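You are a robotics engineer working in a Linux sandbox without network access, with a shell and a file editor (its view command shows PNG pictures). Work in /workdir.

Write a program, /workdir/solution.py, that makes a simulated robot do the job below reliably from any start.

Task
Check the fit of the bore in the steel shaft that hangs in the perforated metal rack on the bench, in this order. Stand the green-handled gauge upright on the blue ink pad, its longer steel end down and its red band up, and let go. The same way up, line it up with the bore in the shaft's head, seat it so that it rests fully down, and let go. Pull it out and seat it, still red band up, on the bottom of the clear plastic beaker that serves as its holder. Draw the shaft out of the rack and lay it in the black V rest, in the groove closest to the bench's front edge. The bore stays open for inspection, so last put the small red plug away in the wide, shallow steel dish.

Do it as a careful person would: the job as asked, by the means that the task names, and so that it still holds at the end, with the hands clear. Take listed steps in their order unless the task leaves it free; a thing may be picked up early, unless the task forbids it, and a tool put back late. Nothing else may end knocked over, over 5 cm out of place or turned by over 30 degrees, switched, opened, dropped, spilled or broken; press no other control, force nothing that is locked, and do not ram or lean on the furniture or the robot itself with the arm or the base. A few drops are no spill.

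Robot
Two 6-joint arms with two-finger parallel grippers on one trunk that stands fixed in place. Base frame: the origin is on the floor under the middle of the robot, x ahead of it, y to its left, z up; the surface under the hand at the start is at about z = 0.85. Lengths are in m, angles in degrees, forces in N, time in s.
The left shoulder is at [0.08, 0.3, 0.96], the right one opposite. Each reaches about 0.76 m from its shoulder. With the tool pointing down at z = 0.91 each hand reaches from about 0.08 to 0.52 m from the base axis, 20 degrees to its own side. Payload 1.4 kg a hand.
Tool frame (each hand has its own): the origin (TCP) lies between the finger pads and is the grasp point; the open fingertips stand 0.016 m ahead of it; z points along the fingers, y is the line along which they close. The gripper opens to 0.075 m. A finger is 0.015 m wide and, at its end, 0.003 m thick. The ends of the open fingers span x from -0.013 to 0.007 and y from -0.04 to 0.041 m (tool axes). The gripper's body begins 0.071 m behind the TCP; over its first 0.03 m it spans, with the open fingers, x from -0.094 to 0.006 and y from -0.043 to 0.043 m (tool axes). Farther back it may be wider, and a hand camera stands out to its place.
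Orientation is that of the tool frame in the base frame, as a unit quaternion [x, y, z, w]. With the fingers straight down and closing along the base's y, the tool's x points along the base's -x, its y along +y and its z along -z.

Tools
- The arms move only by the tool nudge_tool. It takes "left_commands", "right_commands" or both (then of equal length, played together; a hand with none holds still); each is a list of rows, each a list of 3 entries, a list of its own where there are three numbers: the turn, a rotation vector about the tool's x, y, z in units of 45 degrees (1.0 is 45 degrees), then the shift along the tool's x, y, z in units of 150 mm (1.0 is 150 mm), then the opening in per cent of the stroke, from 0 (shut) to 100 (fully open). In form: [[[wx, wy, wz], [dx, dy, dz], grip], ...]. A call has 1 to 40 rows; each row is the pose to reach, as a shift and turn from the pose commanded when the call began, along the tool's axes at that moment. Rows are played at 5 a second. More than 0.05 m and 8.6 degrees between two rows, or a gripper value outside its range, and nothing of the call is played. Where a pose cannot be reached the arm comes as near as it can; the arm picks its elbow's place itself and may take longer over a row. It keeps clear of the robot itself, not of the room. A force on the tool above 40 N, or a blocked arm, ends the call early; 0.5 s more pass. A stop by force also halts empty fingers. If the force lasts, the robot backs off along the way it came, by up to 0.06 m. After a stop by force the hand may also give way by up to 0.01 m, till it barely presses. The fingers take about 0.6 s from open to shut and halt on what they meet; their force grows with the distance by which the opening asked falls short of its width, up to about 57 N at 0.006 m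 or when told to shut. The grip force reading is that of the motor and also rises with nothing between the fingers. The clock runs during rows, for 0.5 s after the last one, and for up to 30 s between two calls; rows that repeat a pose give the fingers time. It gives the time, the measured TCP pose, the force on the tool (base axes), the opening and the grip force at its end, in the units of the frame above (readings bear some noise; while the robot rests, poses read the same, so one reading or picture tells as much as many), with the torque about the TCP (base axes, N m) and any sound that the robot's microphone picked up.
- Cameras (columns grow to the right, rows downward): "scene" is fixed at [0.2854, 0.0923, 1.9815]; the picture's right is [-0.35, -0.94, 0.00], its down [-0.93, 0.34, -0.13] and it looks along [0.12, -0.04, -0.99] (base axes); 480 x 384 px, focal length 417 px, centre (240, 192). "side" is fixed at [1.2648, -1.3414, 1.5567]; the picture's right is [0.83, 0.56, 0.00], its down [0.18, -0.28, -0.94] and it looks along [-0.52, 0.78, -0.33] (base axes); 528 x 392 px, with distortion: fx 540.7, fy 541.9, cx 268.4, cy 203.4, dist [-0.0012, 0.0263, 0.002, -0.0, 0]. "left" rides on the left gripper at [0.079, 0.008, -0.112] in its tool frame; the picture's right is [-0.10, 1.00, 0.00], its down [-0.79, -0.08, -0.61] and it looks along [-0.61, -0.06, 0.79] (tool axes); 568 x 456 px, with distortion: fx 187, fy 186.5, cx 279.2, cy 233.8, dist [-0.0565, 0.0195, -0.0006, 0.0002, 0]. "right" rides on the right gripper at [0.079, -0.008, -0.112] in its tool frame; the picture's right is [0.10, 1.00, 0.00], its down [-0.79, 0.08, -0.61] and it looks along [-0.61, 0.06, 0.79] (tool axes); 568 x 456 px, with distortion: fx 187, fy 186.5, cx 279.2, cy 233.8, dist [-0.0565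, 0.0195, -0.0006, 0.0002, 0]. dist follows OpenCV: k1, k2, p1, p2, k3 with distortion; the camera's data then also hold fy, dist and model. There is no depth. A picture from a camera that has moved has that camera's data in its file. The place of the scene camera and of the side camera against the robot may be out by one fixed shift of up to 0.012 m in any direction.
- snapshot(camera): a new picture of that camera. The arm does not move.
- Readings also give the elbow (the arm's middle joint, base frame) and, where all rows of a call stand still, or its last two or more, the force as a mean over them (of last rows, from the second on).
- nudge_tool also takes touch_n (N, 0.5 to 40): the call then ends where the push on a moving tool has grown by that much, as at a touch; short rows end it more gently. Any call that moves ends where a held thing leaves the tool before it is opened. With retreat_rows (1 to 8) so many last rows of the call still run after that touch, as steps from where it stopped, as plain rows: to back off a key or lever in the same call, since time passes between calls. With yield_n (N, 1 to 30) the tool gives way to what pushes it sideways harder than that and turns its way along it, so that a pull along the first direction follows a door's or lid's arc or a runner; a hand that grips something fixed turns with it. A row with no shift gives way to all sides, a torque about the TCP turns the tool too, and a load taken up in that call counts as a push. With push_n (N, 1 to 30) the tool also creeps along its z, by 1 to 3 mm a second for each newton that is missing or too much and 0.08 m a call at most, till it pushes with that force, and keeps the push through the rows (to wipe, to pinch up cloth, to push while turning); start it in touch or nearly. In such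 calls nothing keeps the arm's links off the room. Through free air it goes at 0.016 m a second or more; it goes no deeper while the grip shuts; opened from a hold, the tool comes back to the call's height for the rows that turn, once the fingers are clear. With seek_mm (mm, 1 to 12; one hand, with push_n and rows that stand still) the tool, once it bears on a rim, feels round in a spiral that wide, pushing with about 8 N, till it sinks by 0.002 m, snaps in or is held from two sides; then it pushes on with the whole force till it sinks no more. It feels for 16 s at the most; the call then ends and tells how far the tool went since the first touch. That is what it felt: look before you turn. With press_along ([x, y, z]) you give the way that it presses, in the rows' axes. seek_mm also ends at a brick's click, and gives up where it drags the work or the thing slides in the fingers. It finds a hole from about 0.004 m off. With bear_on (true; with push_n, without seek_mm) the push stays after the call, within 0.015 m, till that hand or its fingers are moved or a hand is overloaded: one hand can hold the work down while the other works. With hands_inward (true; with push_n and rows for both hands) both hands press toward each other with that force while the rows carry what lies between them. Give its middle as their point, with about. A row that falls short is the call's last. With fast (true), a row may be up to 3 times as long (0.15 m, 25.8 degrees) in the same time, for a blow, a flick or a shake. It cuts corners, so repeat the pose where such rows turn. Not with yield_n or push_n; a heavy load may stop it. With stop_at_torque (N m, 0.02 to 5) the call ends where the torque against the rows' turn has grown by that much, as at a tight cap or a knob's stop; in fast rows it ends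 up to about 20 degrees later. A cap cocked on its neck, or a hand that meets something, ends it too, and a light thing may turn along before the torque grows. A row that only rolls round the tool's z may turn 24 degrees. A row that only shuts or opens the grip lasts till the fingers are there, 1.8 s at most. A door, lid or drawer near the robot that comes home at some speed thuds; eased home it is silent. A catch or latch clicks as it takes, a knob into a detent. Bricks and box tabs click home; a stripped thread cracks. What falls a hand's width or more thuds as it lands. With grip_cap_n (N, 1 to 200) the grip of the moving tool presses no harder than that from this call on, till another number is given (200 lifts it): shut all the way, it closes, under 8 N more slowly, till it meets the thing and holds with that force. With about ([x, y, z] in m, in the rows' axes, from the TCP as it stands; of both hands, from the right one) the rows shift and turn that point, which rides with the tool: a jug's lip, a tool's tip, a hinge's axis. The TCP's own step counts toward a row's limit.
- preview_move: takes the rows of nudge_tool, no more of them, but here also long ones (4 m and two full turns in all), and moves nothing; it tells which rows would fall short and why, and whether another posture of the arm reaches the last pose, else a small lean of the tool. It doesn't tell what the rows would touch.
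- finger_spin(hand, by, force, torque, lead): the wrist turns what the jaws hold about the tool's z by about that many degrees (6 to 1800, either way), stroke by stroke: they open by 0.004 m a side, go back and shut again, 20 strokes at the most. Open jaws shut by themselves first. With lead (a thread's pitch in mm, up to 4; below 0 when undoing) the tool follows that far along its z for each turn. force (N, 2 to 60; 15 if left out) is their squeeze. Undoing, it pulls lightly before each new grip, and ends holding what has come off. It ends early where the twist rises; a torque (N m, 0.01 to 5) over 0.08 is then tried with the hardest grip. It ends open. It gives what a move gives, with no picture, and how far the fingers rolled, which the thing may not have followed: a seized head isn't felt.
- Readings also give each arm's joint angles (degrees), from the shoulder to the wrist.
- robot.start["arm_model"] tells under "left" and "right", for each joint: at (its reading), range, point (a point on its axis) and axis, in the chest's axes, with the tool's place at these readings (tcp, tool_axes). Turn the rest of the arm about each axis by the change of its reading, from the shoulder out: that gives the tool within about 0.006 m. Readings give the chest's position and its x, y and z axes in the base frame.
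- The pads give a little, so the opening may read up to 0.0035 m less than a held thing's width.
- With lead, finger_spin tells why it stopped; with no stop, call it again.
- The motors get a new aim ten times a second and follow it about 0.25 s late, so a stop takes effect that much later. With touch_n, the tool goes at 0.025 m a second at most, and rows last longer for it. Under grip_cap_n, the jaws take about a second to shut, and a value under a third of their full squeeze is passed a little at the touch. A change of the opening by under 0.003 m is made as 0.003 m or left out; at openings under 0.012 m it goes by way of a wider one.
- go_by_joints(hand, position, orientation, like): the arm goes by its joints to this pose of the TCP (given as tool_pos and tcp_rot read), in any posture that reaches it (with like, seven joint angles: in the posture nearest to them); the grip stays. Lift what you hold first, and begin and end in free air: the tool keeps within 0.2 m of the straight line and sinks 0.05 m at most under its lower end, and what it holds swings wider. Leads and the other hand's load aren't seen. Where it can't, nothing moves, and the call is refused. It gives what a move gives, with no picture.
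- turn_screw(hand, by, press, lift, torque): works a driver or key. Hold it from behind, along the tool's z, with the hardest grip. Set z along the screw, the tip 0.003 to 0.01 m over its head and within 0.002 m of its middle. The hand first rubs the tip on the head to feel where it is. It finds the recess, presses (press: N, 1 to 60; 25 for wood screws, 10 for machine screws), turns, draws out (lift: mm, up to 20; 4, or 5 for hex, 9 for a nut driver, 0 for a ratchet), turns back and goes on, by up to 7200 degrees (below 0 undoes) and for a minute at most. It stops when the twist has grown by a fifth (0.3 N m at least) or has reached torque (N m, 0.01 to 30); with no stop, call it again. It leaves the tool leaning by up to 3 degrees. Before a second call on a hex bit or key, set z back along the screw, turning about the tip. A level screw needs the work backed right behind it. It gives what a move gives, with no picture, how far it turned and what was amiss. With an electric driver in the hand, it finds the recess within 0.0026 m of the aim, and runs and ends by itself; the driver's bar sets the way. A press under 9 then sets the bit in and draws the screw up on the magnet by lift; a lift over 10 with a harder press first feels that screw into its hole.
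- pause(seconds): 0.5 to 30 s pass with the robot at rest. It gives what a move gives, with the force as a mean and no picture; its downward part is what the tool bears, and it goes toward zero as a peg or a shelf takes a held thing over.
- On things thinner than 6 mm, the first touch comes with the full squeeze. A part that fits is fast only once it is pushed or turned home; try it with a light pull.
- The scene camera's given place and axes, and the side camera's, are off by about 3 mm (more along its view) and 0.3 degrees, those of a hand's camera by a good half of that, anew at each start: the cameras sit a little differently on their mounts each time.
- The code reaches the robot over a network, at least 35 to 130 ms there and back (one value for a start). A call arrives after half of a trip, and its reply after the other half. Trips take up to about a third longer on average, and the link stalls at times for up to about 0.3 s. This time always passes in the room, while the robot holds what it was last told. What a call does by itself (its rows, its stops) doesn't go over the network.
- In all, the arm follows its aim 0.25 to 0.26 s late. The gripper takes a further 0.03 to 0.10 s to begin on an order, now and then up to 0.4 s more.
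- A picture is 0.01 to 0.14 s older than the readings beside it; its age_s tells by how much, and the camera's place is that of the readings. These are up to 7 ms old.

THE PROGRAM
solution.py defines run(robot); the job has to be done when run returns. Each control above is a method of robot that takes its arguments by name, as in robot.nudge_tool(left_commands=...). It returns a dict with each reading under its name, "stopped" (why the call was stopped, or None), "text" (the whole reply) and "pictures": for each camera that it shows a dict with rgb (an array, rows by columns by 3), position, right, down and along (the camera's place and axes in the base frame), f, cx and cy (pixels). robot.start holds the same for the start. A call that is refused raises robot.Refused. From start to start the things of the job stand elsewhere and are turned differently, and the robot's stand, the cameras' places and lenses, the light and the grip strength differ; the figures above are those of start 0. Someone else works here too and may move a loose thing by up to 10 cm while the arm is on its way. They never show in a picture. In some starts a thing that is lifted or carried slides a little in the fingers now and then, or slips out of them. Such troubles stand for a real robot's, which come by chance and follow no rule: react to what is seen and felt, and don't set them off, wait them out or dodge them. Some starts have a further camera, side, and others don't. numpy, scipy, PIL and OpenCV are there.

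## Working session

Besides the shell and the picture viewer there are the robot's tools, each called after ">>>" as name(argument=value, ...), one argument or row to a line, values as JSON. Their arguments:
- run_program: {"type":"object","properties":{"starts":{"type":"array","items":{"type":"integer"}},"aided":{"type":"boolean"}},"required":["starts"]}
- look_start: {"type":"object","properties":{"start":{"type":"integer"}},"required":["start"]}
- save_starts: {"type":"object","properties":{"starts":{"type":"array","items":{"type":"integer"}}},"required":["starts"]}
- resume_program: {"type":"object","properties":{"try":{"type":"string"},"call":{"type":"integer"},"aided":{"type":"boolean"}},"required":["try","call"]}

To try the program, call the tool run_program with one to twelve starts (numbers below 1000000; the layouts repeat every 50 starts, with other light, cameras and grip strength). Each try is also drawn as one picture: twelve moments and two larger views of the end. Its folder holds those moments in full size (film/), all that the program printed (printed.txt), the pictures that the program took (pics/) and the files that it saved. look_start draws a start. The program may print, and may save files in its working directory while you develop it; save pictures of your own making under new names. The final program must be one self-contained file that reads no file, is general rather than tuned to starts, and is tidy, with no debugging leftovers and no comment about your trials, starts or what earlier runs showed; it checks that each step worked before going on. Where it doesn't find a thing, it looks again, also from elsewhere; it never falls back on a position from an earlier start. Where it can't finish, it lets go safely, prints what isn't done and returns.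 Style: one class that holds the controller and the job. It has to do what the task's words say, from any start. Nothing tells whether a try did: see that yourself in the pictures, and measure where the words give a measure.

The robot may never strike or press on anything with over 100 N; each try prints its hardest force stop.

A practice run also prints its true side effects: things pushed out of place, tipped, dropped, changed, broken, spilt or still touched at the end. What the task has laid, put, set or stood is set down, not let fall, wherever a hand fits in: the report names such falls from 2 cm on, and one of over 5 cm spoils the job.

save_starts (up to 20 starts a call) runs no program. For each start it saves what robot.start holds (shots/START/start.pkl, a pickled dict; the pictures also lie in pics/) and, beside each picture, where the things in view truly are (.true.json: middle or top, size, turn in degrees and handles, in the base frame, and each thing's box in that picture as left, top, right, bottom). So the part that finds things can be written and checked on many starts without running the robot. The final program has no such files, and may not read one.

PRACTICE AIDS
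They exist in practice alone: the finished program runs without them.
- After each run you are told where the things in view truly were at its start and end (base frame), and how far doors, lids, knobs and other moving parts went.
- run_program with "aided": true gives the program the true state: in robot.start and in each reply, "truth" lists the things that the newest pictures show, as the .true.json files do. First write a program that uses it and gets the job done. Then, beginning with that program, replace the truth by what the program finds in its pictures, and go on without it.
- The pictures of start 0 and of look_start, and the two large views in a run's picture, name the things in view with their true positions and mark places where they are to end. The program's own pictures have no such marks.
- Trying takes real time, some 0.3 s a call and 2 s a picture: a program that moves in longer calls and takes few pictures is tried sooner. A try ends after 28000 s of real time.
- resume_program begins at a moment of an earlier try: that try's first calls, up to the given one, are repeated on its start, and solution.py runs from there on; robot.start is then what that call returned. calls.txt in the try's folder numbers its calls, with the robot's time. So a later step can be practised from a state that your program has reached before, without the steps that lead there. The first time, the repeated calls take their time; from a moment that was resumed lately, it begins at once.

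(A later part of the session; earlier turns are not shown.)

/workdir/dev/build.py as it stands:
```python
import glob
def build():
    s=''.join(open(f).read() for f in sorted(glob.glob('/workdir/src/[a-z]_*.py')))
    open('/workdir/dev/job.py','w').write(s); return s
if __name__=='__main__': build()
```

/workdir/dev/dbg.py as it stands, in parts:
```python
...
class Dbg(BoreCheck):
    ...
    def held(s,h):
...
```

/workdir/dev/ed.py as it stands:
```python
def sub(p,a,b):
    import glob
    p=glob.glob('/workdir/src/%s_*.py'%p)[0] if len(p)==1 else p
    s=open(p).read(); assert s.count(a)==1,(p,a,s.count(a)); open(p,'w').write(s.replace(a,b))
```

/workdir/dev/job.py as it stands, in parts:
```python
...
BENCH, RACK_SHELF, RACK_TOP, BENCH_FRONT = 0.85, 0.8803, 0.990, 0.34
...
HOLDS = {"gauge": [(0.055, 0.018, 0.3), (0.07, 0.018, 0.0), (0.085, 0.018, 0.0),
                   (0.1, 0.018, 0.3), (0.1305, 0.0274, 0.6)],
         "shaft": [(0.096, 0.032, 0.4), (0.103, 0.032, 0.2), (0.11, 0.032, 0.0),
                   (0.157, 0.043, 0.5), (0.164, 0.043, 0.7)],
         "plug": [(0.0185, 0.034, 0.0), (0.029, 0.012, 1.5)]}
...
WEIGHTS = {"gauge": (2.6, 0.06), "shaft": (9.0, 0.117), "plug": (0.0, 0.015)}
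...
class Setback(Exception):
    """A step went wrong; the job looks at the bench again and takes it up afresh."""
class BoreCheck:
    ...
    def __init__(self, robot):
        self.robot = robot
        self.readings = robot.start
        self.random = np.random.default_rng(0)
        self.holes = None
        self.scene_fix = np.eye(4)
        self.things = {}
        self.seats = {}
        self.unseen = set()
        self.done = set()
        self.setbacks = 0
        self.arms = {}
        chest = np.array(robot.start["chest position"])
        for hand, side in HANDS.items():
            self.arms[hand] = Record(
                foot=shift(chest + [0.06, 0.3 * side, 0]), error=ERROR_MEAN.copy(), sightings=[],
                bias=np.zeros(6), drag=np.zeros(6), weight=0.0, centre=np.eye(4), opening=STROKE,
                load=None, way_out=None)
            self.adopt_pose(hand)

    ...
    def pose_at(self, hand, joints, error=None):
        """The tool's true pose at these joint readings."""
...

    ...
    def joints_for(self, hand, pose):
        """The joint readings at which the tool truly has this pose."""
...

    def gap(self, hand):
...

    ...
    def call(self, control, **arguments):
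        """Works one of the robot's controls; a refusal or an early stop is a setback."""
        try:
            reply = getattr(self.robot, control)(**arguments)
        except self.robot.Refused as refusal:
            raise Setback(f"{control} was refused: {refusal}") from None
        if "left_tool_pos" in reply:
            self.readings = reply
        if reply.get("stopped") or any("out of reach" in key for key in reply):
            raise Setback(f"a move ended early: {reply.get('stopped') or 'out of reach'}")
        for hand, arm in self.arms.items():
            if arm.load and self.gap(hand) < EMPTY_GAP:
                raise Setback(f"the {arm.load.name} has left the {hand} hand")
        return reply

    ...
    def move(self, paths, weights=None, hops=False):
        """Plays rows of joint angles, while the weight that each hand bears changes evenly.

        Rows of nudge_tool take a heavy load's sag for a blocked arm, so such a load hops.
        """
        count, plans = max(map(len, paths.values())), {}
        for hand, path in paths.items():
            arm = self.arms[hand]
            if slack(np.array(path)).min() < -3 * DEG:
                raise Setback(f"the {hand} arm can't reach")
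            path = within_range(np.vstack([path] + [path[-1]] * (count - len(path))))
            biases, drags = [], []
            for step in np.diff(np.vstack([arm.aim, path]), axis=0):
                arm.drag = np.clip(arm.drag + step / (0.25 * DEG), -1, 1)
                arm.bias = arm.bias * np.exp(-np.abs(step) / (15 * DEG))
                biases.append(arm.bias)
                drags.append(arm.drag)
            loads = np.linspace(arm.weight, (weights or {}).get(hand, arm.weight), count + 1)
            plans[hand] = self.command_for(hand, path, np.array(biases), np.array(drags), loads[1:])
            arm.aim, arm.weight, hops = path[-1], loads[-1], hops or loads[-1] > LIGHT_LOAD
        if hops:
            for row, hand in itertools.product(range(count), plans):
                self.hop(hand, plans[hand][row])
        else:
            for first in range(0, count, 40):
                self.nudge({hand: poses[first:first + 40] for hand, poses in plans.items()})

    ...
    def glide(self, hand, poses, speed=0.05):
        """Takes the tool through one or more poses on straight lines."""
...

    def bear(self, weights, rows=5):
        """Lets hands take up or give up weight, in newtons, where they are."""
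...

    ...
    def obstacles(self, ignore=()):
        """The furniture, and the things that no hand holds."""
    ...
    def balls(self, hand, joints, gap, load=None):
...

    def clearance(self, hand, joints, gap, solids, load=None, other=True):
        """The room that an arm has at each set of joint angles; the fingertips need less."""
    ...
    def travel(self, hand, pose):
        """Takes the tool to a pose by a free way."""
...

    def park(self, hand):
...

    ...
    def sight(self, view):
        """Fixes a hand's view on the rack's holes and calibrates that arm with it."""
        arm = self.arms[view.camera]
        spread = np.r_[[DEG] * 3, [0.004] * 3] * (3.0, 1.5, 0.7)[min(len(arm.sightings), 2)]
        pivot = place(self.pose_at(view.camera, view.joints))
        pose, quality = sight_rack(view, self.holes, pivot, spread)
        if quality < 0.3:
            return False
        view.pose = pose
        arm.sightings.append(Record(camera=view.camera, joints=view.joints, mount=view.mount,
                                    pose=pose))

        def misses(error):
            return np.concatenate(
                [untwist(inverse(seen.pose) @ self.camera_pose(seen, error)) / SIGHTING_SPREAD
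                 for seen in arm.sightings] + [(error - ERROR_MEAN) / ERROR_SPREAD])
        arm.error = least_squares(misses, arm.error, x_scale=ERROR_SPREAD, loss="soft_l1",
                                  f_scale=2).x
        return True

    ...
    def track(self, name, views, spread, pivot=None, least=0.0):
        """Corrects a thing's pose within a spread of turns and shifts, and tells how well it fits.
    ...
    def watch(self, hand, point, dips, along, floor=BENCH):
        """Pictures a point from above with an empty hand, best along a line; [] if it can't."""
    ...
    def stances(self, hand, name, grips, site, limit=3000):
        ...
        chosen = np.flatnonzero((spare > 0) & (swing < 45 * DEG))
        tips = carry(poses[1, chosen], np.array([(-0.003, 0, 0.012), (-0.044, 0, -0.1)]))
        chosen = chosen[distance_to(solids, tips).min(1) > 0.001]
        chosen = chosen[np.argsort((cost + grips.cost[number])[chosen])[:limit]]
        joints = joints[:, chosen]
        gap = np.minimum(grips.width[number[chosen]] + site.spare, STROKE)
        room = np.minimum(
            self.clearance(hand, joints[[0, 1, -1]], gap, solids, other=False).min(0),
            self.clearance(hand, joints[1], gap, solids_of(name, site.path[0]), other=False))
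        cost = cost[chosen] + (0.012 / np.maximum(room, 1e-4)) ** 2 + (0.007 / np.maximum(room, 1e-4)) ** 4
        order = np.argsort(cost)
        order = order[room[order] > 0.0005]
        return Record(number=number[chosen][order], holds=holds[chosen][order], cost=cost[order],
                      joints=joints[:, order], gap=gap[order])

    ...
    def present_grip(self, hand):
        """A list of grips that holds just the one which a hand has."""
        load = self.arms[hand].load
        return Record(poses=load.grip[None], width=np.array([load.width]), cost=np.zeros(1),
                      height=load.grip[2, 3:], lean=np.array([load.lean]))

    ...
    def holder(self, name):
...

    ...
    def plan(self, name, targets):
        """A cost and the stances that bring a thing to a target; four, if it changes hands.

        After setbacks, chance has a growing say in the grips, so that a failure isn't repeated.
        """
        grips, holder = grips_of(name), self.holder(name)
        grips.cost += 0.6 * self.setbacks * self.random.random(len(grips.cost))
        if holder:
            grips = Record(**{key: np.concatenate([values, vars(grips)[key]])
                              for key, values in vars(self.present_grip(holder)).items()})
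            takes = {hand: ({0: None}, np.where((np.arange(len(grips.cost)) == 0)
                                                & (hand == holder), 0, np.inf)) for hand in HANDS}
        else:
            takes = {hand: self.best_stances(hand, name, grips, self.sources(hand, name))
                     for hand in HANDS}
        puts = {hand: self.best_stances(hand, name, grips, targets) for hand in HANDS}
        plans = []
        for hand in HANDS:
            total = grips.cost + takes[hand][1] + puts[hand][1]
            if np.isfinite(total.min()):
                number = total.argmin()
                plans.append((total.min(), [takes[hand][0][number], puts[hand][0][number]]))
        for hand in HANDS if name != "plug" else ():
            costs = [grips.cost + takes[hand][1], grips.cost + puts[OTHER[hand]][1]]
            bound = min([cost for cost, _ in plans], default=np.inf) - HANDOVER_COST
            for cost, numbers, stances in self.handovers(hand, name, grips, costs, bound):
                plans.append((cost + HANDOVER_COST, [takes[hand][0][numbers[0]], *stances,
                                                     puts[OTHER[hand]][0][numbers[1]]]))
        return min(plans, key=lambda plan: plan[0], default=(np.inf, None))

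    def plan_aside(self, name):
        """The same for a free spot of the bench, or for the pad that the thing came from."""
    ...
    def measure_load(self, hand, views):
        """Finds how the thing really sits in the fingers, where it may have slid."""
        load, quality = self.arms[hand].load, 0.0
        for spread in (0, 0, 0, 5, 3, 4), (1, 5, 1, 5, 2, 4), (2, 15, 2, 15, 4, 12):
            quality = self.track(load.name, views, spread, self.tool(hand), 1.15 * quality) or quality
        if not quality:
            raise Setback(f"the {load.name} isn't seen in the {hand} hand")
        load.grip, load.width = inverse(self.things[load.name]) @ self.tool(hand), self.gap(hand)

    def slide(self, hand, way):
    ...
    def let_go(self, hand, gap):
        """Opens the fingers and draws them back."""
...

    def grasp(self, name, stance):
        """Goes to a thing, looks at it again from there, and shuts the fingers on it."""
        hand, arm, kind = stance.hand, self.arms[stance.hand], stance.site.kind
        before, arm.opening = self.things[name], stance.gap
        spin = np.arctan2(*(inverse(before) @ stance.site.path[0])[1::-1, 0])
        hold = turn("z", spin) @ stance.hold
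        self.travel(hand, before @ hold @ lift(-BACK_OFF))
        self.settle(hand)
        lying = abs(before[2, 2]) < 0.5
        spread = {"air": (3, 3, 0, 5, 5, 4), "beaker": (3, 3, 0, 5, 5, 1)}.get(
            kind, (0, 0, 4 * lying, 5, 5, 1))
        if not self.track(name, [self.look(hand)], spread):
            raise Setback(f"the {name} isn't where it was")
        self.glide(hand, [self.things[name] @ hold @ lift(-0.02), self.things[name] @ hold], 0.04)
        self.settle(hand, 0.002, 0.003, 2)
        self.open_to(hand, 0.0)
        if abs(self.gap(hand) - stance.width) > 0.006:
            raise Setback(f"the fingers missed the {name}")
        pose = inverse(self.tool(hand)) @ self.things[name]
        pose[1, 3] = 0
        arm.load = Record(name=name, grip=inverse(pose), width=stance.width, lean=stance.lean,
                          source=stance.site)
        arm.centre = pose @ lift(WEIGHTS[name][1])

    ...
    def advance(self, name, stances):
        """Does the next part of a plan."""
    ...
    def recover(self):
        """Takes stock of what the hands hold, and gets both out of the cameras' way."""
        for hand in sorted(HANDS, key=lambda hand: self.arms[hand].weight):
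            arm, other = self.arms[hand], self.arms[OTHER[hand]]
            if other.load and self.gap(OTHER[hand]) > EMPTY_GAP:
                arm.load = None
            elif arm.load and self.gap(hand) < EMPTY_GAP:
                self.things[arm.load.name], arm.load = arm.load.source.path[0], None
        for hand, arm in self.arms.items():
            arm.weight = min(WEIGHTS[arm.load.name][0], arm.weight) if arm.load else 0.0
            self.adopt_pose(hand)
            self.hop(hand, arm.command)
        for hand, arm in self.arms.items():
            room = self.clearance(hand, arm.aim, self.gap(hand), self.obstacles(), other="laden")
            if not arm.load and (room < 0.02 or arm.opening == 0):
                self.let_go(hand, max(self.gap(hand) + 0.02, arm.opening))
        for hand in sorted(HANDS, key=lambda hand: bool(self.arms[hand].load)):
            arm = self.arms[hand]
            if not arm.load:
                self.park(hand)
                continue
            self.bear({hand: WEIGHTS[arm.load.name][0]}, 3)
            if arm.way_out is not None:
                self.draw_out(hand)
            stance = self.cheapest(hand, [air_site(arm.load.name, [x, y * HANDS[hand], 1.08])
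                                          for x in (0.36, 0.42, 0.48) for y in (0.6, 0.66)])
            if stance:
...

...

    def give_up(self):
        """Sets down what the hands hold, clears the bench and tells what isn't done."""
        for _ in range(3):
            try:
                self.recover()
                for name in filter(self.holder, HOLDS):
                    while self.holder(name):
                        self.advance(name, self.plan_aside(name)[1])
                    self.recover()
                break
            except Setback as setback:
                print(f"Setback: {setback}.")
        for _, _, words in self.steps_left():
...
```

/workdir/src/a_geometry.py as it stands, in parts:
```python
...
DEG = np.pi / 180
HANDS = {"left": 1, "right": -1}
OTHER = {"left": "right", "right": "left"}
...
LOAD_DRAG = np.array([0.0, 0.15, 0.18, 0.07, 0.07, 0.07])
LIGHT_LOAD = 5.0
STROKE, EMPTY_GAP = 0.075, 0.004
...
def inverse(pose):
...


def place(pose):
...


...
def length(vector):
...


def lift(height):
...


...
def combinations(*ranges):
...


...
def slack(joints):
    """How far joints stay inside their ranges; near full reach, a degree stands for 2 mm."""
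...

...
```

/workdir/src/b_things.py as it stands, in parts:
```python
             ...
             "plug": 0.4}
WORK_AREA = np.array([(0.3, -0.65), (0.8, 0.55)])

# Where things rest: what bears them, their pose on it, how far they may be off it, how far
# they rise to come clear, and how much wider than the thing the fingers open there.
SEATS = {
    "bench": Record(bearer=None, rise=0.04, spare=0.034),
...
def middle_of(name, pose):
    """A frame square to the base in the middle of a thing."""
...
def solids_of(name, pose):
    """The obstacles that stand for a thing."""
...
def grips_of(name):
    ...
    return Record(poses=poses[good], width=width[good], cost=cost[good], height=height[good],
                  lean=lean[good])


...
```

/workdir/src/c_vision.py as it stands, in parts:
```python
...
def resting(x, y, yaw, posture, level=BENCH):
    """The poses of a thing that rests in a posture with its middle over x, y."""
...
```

```bash
cd /workdir/dev; export OMP_NUM_THREADS=1; cat > /tmp/e.py <<'EOF'
from ed import sub
sub('g','''        """Finds how the thing really sits in the fingers, where it may have slid."""
        load, quality = self.arms[hand].load, 0.0
        for spread in (0, 0, 0, 5, 3, 4), (1, 5, 1, 5, 2, 4), (2, 15, 2, 15, 4, 12):
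            quality = self.track(load.name, views, spread, self.tool(hand), 1.15 * quality) or quality
        if not quality:
            raise Setback(f"the {load.name} isn't seen in the {hand} hand")
        load.grip, load.width = inverse(self.things[load.name]) @ self.tool(hand), self.gap(hand)
''','''        """Finds how the thing really sits in the fingers, where it may have slid or turned.

        The hand's own camera hardly shows a turn about the line along which the fingers close,
        so in doubt the other hand looks along that line.
        """
        load, tool, other = self.arms[hand].load, self.tool(hand), OTHER[hand]
        name, abreast = load.name, other in [view.camera for view in views]
        slid = self.track(name, views, LEANED if abreast else SLID, tool)
        turned = self.track(name, views, TURNED, tool, 1.12 * slid)
        if not abreast and (turned or load.shaken or not slid):
            self.things[name] = tool @ inverse(load.grip)
            side = self.watch(other, place(middle_of(name, self.things[name])), (15, 25, 40),
                              tool[:3, 1])
            self.park(other)
            turned = self.track(name, side, TURNED, tool)
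            slid = self.track(name, views, SLID, tool)
        if not (slid or turned):
            raise Setback(f"the {name} isn't seen in the {hand} hand")
        load.grip, load.width, load.shaken = inverse(self.things[name]) @ tool, self.gap(hand), False
''')
sub('b','''WORK_AREA = np.array([(0.3, -0.65), (0.8, 0.55)])
''','''WORK_AREA = np.array([(0.3, -0.65), (0.8, 0.55)])

# How far a thing may have moved in the fingers, in degrees and millimetres by the tool's axes.
SLID, LEANED, TURNED = (0, 0, 0, 5, 3, 4), (1, 2, 1, 5, 3, 4), (2, 12, 2, 12, 5, 10)
''')
sub('g','''                          source=stance.site)''','''                          source=stance.site, shaken=False)''')
sub('g','''            self.bear({hand: WEIGHTS[arm.load.name][0]}, 3)
''','''            arm.load.shaken = True
            self.bear({hand: WEIGHTS[arm.load.name][0]}, 3)
''')
sub('g','{"air": (3, 3, 0, 5, 5, 4),','{"air": (1, 1, 0, 6, 6, 5),')
# hops by strain
sub('d','''        Rows of nudge_tool take a heavy load's sag for a blocked arm, so such a load hops.
''','''        Rows of nudge_tool take a tool that hangs far off its command for a blocked arm, so with
        a heavy load or a large error the arm hops from pose to pose.
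''')
sub('d','''            arm.aim, arm.weight, hops = path[-1], loads[-1], hops or loads[-1] > LIGHT_LOAD
''','''            strain = length(place(plans[hand]) - place(self.pose_at(hand, path))).max()
            hops = hops or loads[-1] > LIGHT_LOAD or strain > arm.strain_limit
            arm.aim, arm.weight = path[-1], loads[-1]
''')
sub('d','''                load=None, way_out=None)''','''                load=None, way_out=None, strain_limit=STRAIN_LIMIT)''')
sub('d','''        if reply.get("stopped") or any(''','''        for hand, arm in self.arms.items():
            if hand + "_commands" in arguments and "blocked" in str(reply.get("stopped")):
                arm.strain_limit *= 0.8
        if reply.get("stopped") or any(''')
sub('a','LIGHT_LOAD = 5.0','LIGHT_LOAD, STRAIN_LIMIT = 5.0, 0.064')
sub('d','''        arm.sightings.append(Record(camera=view.camera, joints=view.joints, mount=view.mount,
                                    pose=pose))
''','''        arm.sightings = arm.sightings[-7:] + [
            Record(camera=view.camera, joints=view.joints, mount=view.mount, pose=pose)]
''')
# the present grip needn't clear its own thing
sub('f','''            self.clearance(hand, joints[1], gap, solids_of(name, site.path[0]), other=False))
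''','''            self.clearance(hand, joints[1], gap, solids_of(name, site.path[0]), other=False)
            + grips.held[number[chosen]])
''')
sub('f','''height=load.grip[2, 3:], lean=np.array([load.lean]))''','''height=load.grip[2, 3:], lean=np.array([load.lean]), held=np.ones(1, bool))''')
sub('b','''                  lean=lean[good])''','''                  lean=lean[good], held=np.zeros(good.sum(), bool))''')
sub('f','''np.where((np.arange(len(grips.cost)) == 0)
                                                & (hand == holder), 0, np.inf)) for hand in HANDS}''','''np.where(grips.held & (hand == holder), 0, np.inf))
                     for hand in HANDS}''')
sub('g','''    def give_up(self):
        """Sets down what the hands hold, clears the bench and tells what isn't done."""
        for _ in range(3):
            try:
                self.recover()
                for name in filter(self.holder, HOLDS):
                    while self.holder(name):
                        self.advance(name, self.plan_aside(name)[1])
                    self.recover()
                break
''','''    def lower(self, hand):
        """Sets a load down on a free spot of the bench just as it is held, and lets go."""
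        arm = self.arms[hand]
        centres, radii = self.balls(hand, arm.aim, self.gap(hand), arm.load)
        x, y, yaw = combinations(self.holes[0, 0] - BENCH_FRONT + np.arange(0.1, 0.26, 0.03),
                                 np.arange(-15, 16) * 0.03, np.arange(0, 360, 20) * DEG)
        pose = self.pose_at(hand, arm.aim)
        pose[:3, 3] = 0, 0, pose[2, 3] - (centres[:, 2] - radii).min()
        poses = resting(x, y, yaw, pose)
        poses = poses[slack(self.joints_for(hand, [poses, lift(0.04) @ poses])).min(0) > 0]
        pose = poses[self.clearance(hand, self.joints_for(hand, poses), STROKE,
                                    self.obstacles()[1:], arm.load).argmax()]
        self.travel(hand, lift(0.04) @ pose)
        self.glide(hand, pose)
        self.bear({hand: 0.0})
        self.things[arm.load.name] = pose @ inverse(arm.load.grip)
        self.let_go(hand, STROKE)

    def give_up(self):
        """Sets down what the hands hold, clears the bench and tells what isn't done."""
        for attempt in range(4):
            try:
                self.recover()
                for name in filter(self.holder, HOLDS):
                    while self.holder(name) and attempt < 2:
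                        self.advance(name, self.plan_aside(name)[1])
                    if self.holder(name):
                        self.lower(self.holder(name))
                    self.recover()
                break
''')
EOF
PYTHONPATH=. python /tmp/e.py; python build.py; grep -n "def solve_joints" -A28 ../src/a_geometry.py; grep -n "stopped\|blocked" ../runs/033_start15/log.txt | head -3
```

```text
150:def solve_joints(pose):
151-    """The joint angles for tool poses from the arm's foot; out of reach, the elbow overextends."""
152-    wrist = place(pose) - pose[..., :3, :3] @ TOOL
153-    swing = np.arctan2(wrist[..., 1], wrist[..., 0])
154-    rest = turn("z", -swing) @ pose
155-    dip = np.arctan2(-rest[..., 2, 2], rest[..., 0, 2]) + np.pi / 2
156-    out = np.hypot(wrist[..., 0], wrist[..., 1]) - SHOULDER - WRIST * np.sin(dip)
157-    up = wrist[..., 2] - WRIST * np.cos(dip)
158-    fore = length(FOREARM)
159-    cosine = (out ** 2 + up ** 2 - UPPER_ARM ** 2 - fore ** 2) / (2 * UPPER_ARM * fore)
160-    bend = np.arccos(np.clip(cosine, -1, 1)) - np.sqrt(2 * np.clip(cosine - 1, 0, 1))
161-    lean = np.arctan2(out, up) - np.arctan2(fore * np.sin(bend), UPPER_ARM + fore * np.cos(bend))
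162-    elbow = ELBOW_STRAIGHT + bend
163-    return np.stack([swing, lean, elbow, dip - lean - elbow,
164-                     -np.arcsin(np.clip(rest[..., 1, 2], -1, 1)),
165-                     np.arctan2(rest[..., 1, 0], rest[..., 1, 1])], -1)
166-
167-
168-def within_range(joints):
169-    """Joint angles kept to their ranges; an arm that can't stretch so far just stays back."""
170-    lowest = JOINT_LOW - 6 * DEG * (np.arange(6) == 2)
171-    excess = np.maximum(lowest - joints, 0)[..., 2:3]
172-    return np.clip(joints + excess * [0, -0.49, 1, -0.51, 0, 0], lowest, JOINT_HIGH)
173-
174-
175-def slack(joints):
176-    """How far joints stay inside their ranges; near full reach, a degree stands for 2 mm."""
177-    bend, least = joints[..., 2] - ELBOW_STRAIGHT, JOINT_LOW[2] - ELBOW_STRAIGHT
178-    room = np.minimum(joints - JOINT_LOW, JOINT_HIGH - joints)
256:   #146 !! go_by_joints a move ended early: stopped (right hand): the held thing left the tool; the commanded pose is now the measured one
257:Setback: a move ended early: stopped (right hand): the held thing left the tool; the commanded pose is now the measured one.
324:   #188 !! go_by_joints a move ended early: stopped (right hand): the held thing left the tool; the commanded pose is now the measured one
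```

```bash
cd /workdir; grep -a "blocked" runs/033_start15/log.txt | head -1 | cut -c1-200; cat solution.py | head -5
```

```text
   #252 !! nudge_tool a move ended early: stopped in row 8 (left hand): the arm was blocked; the commanded pose is now the measured one
import sys,os; sys.path.insert(0,'/workdir/dev')
from dbg import *
import traceback
def run(robot):
    job.ROUNDS=6
```

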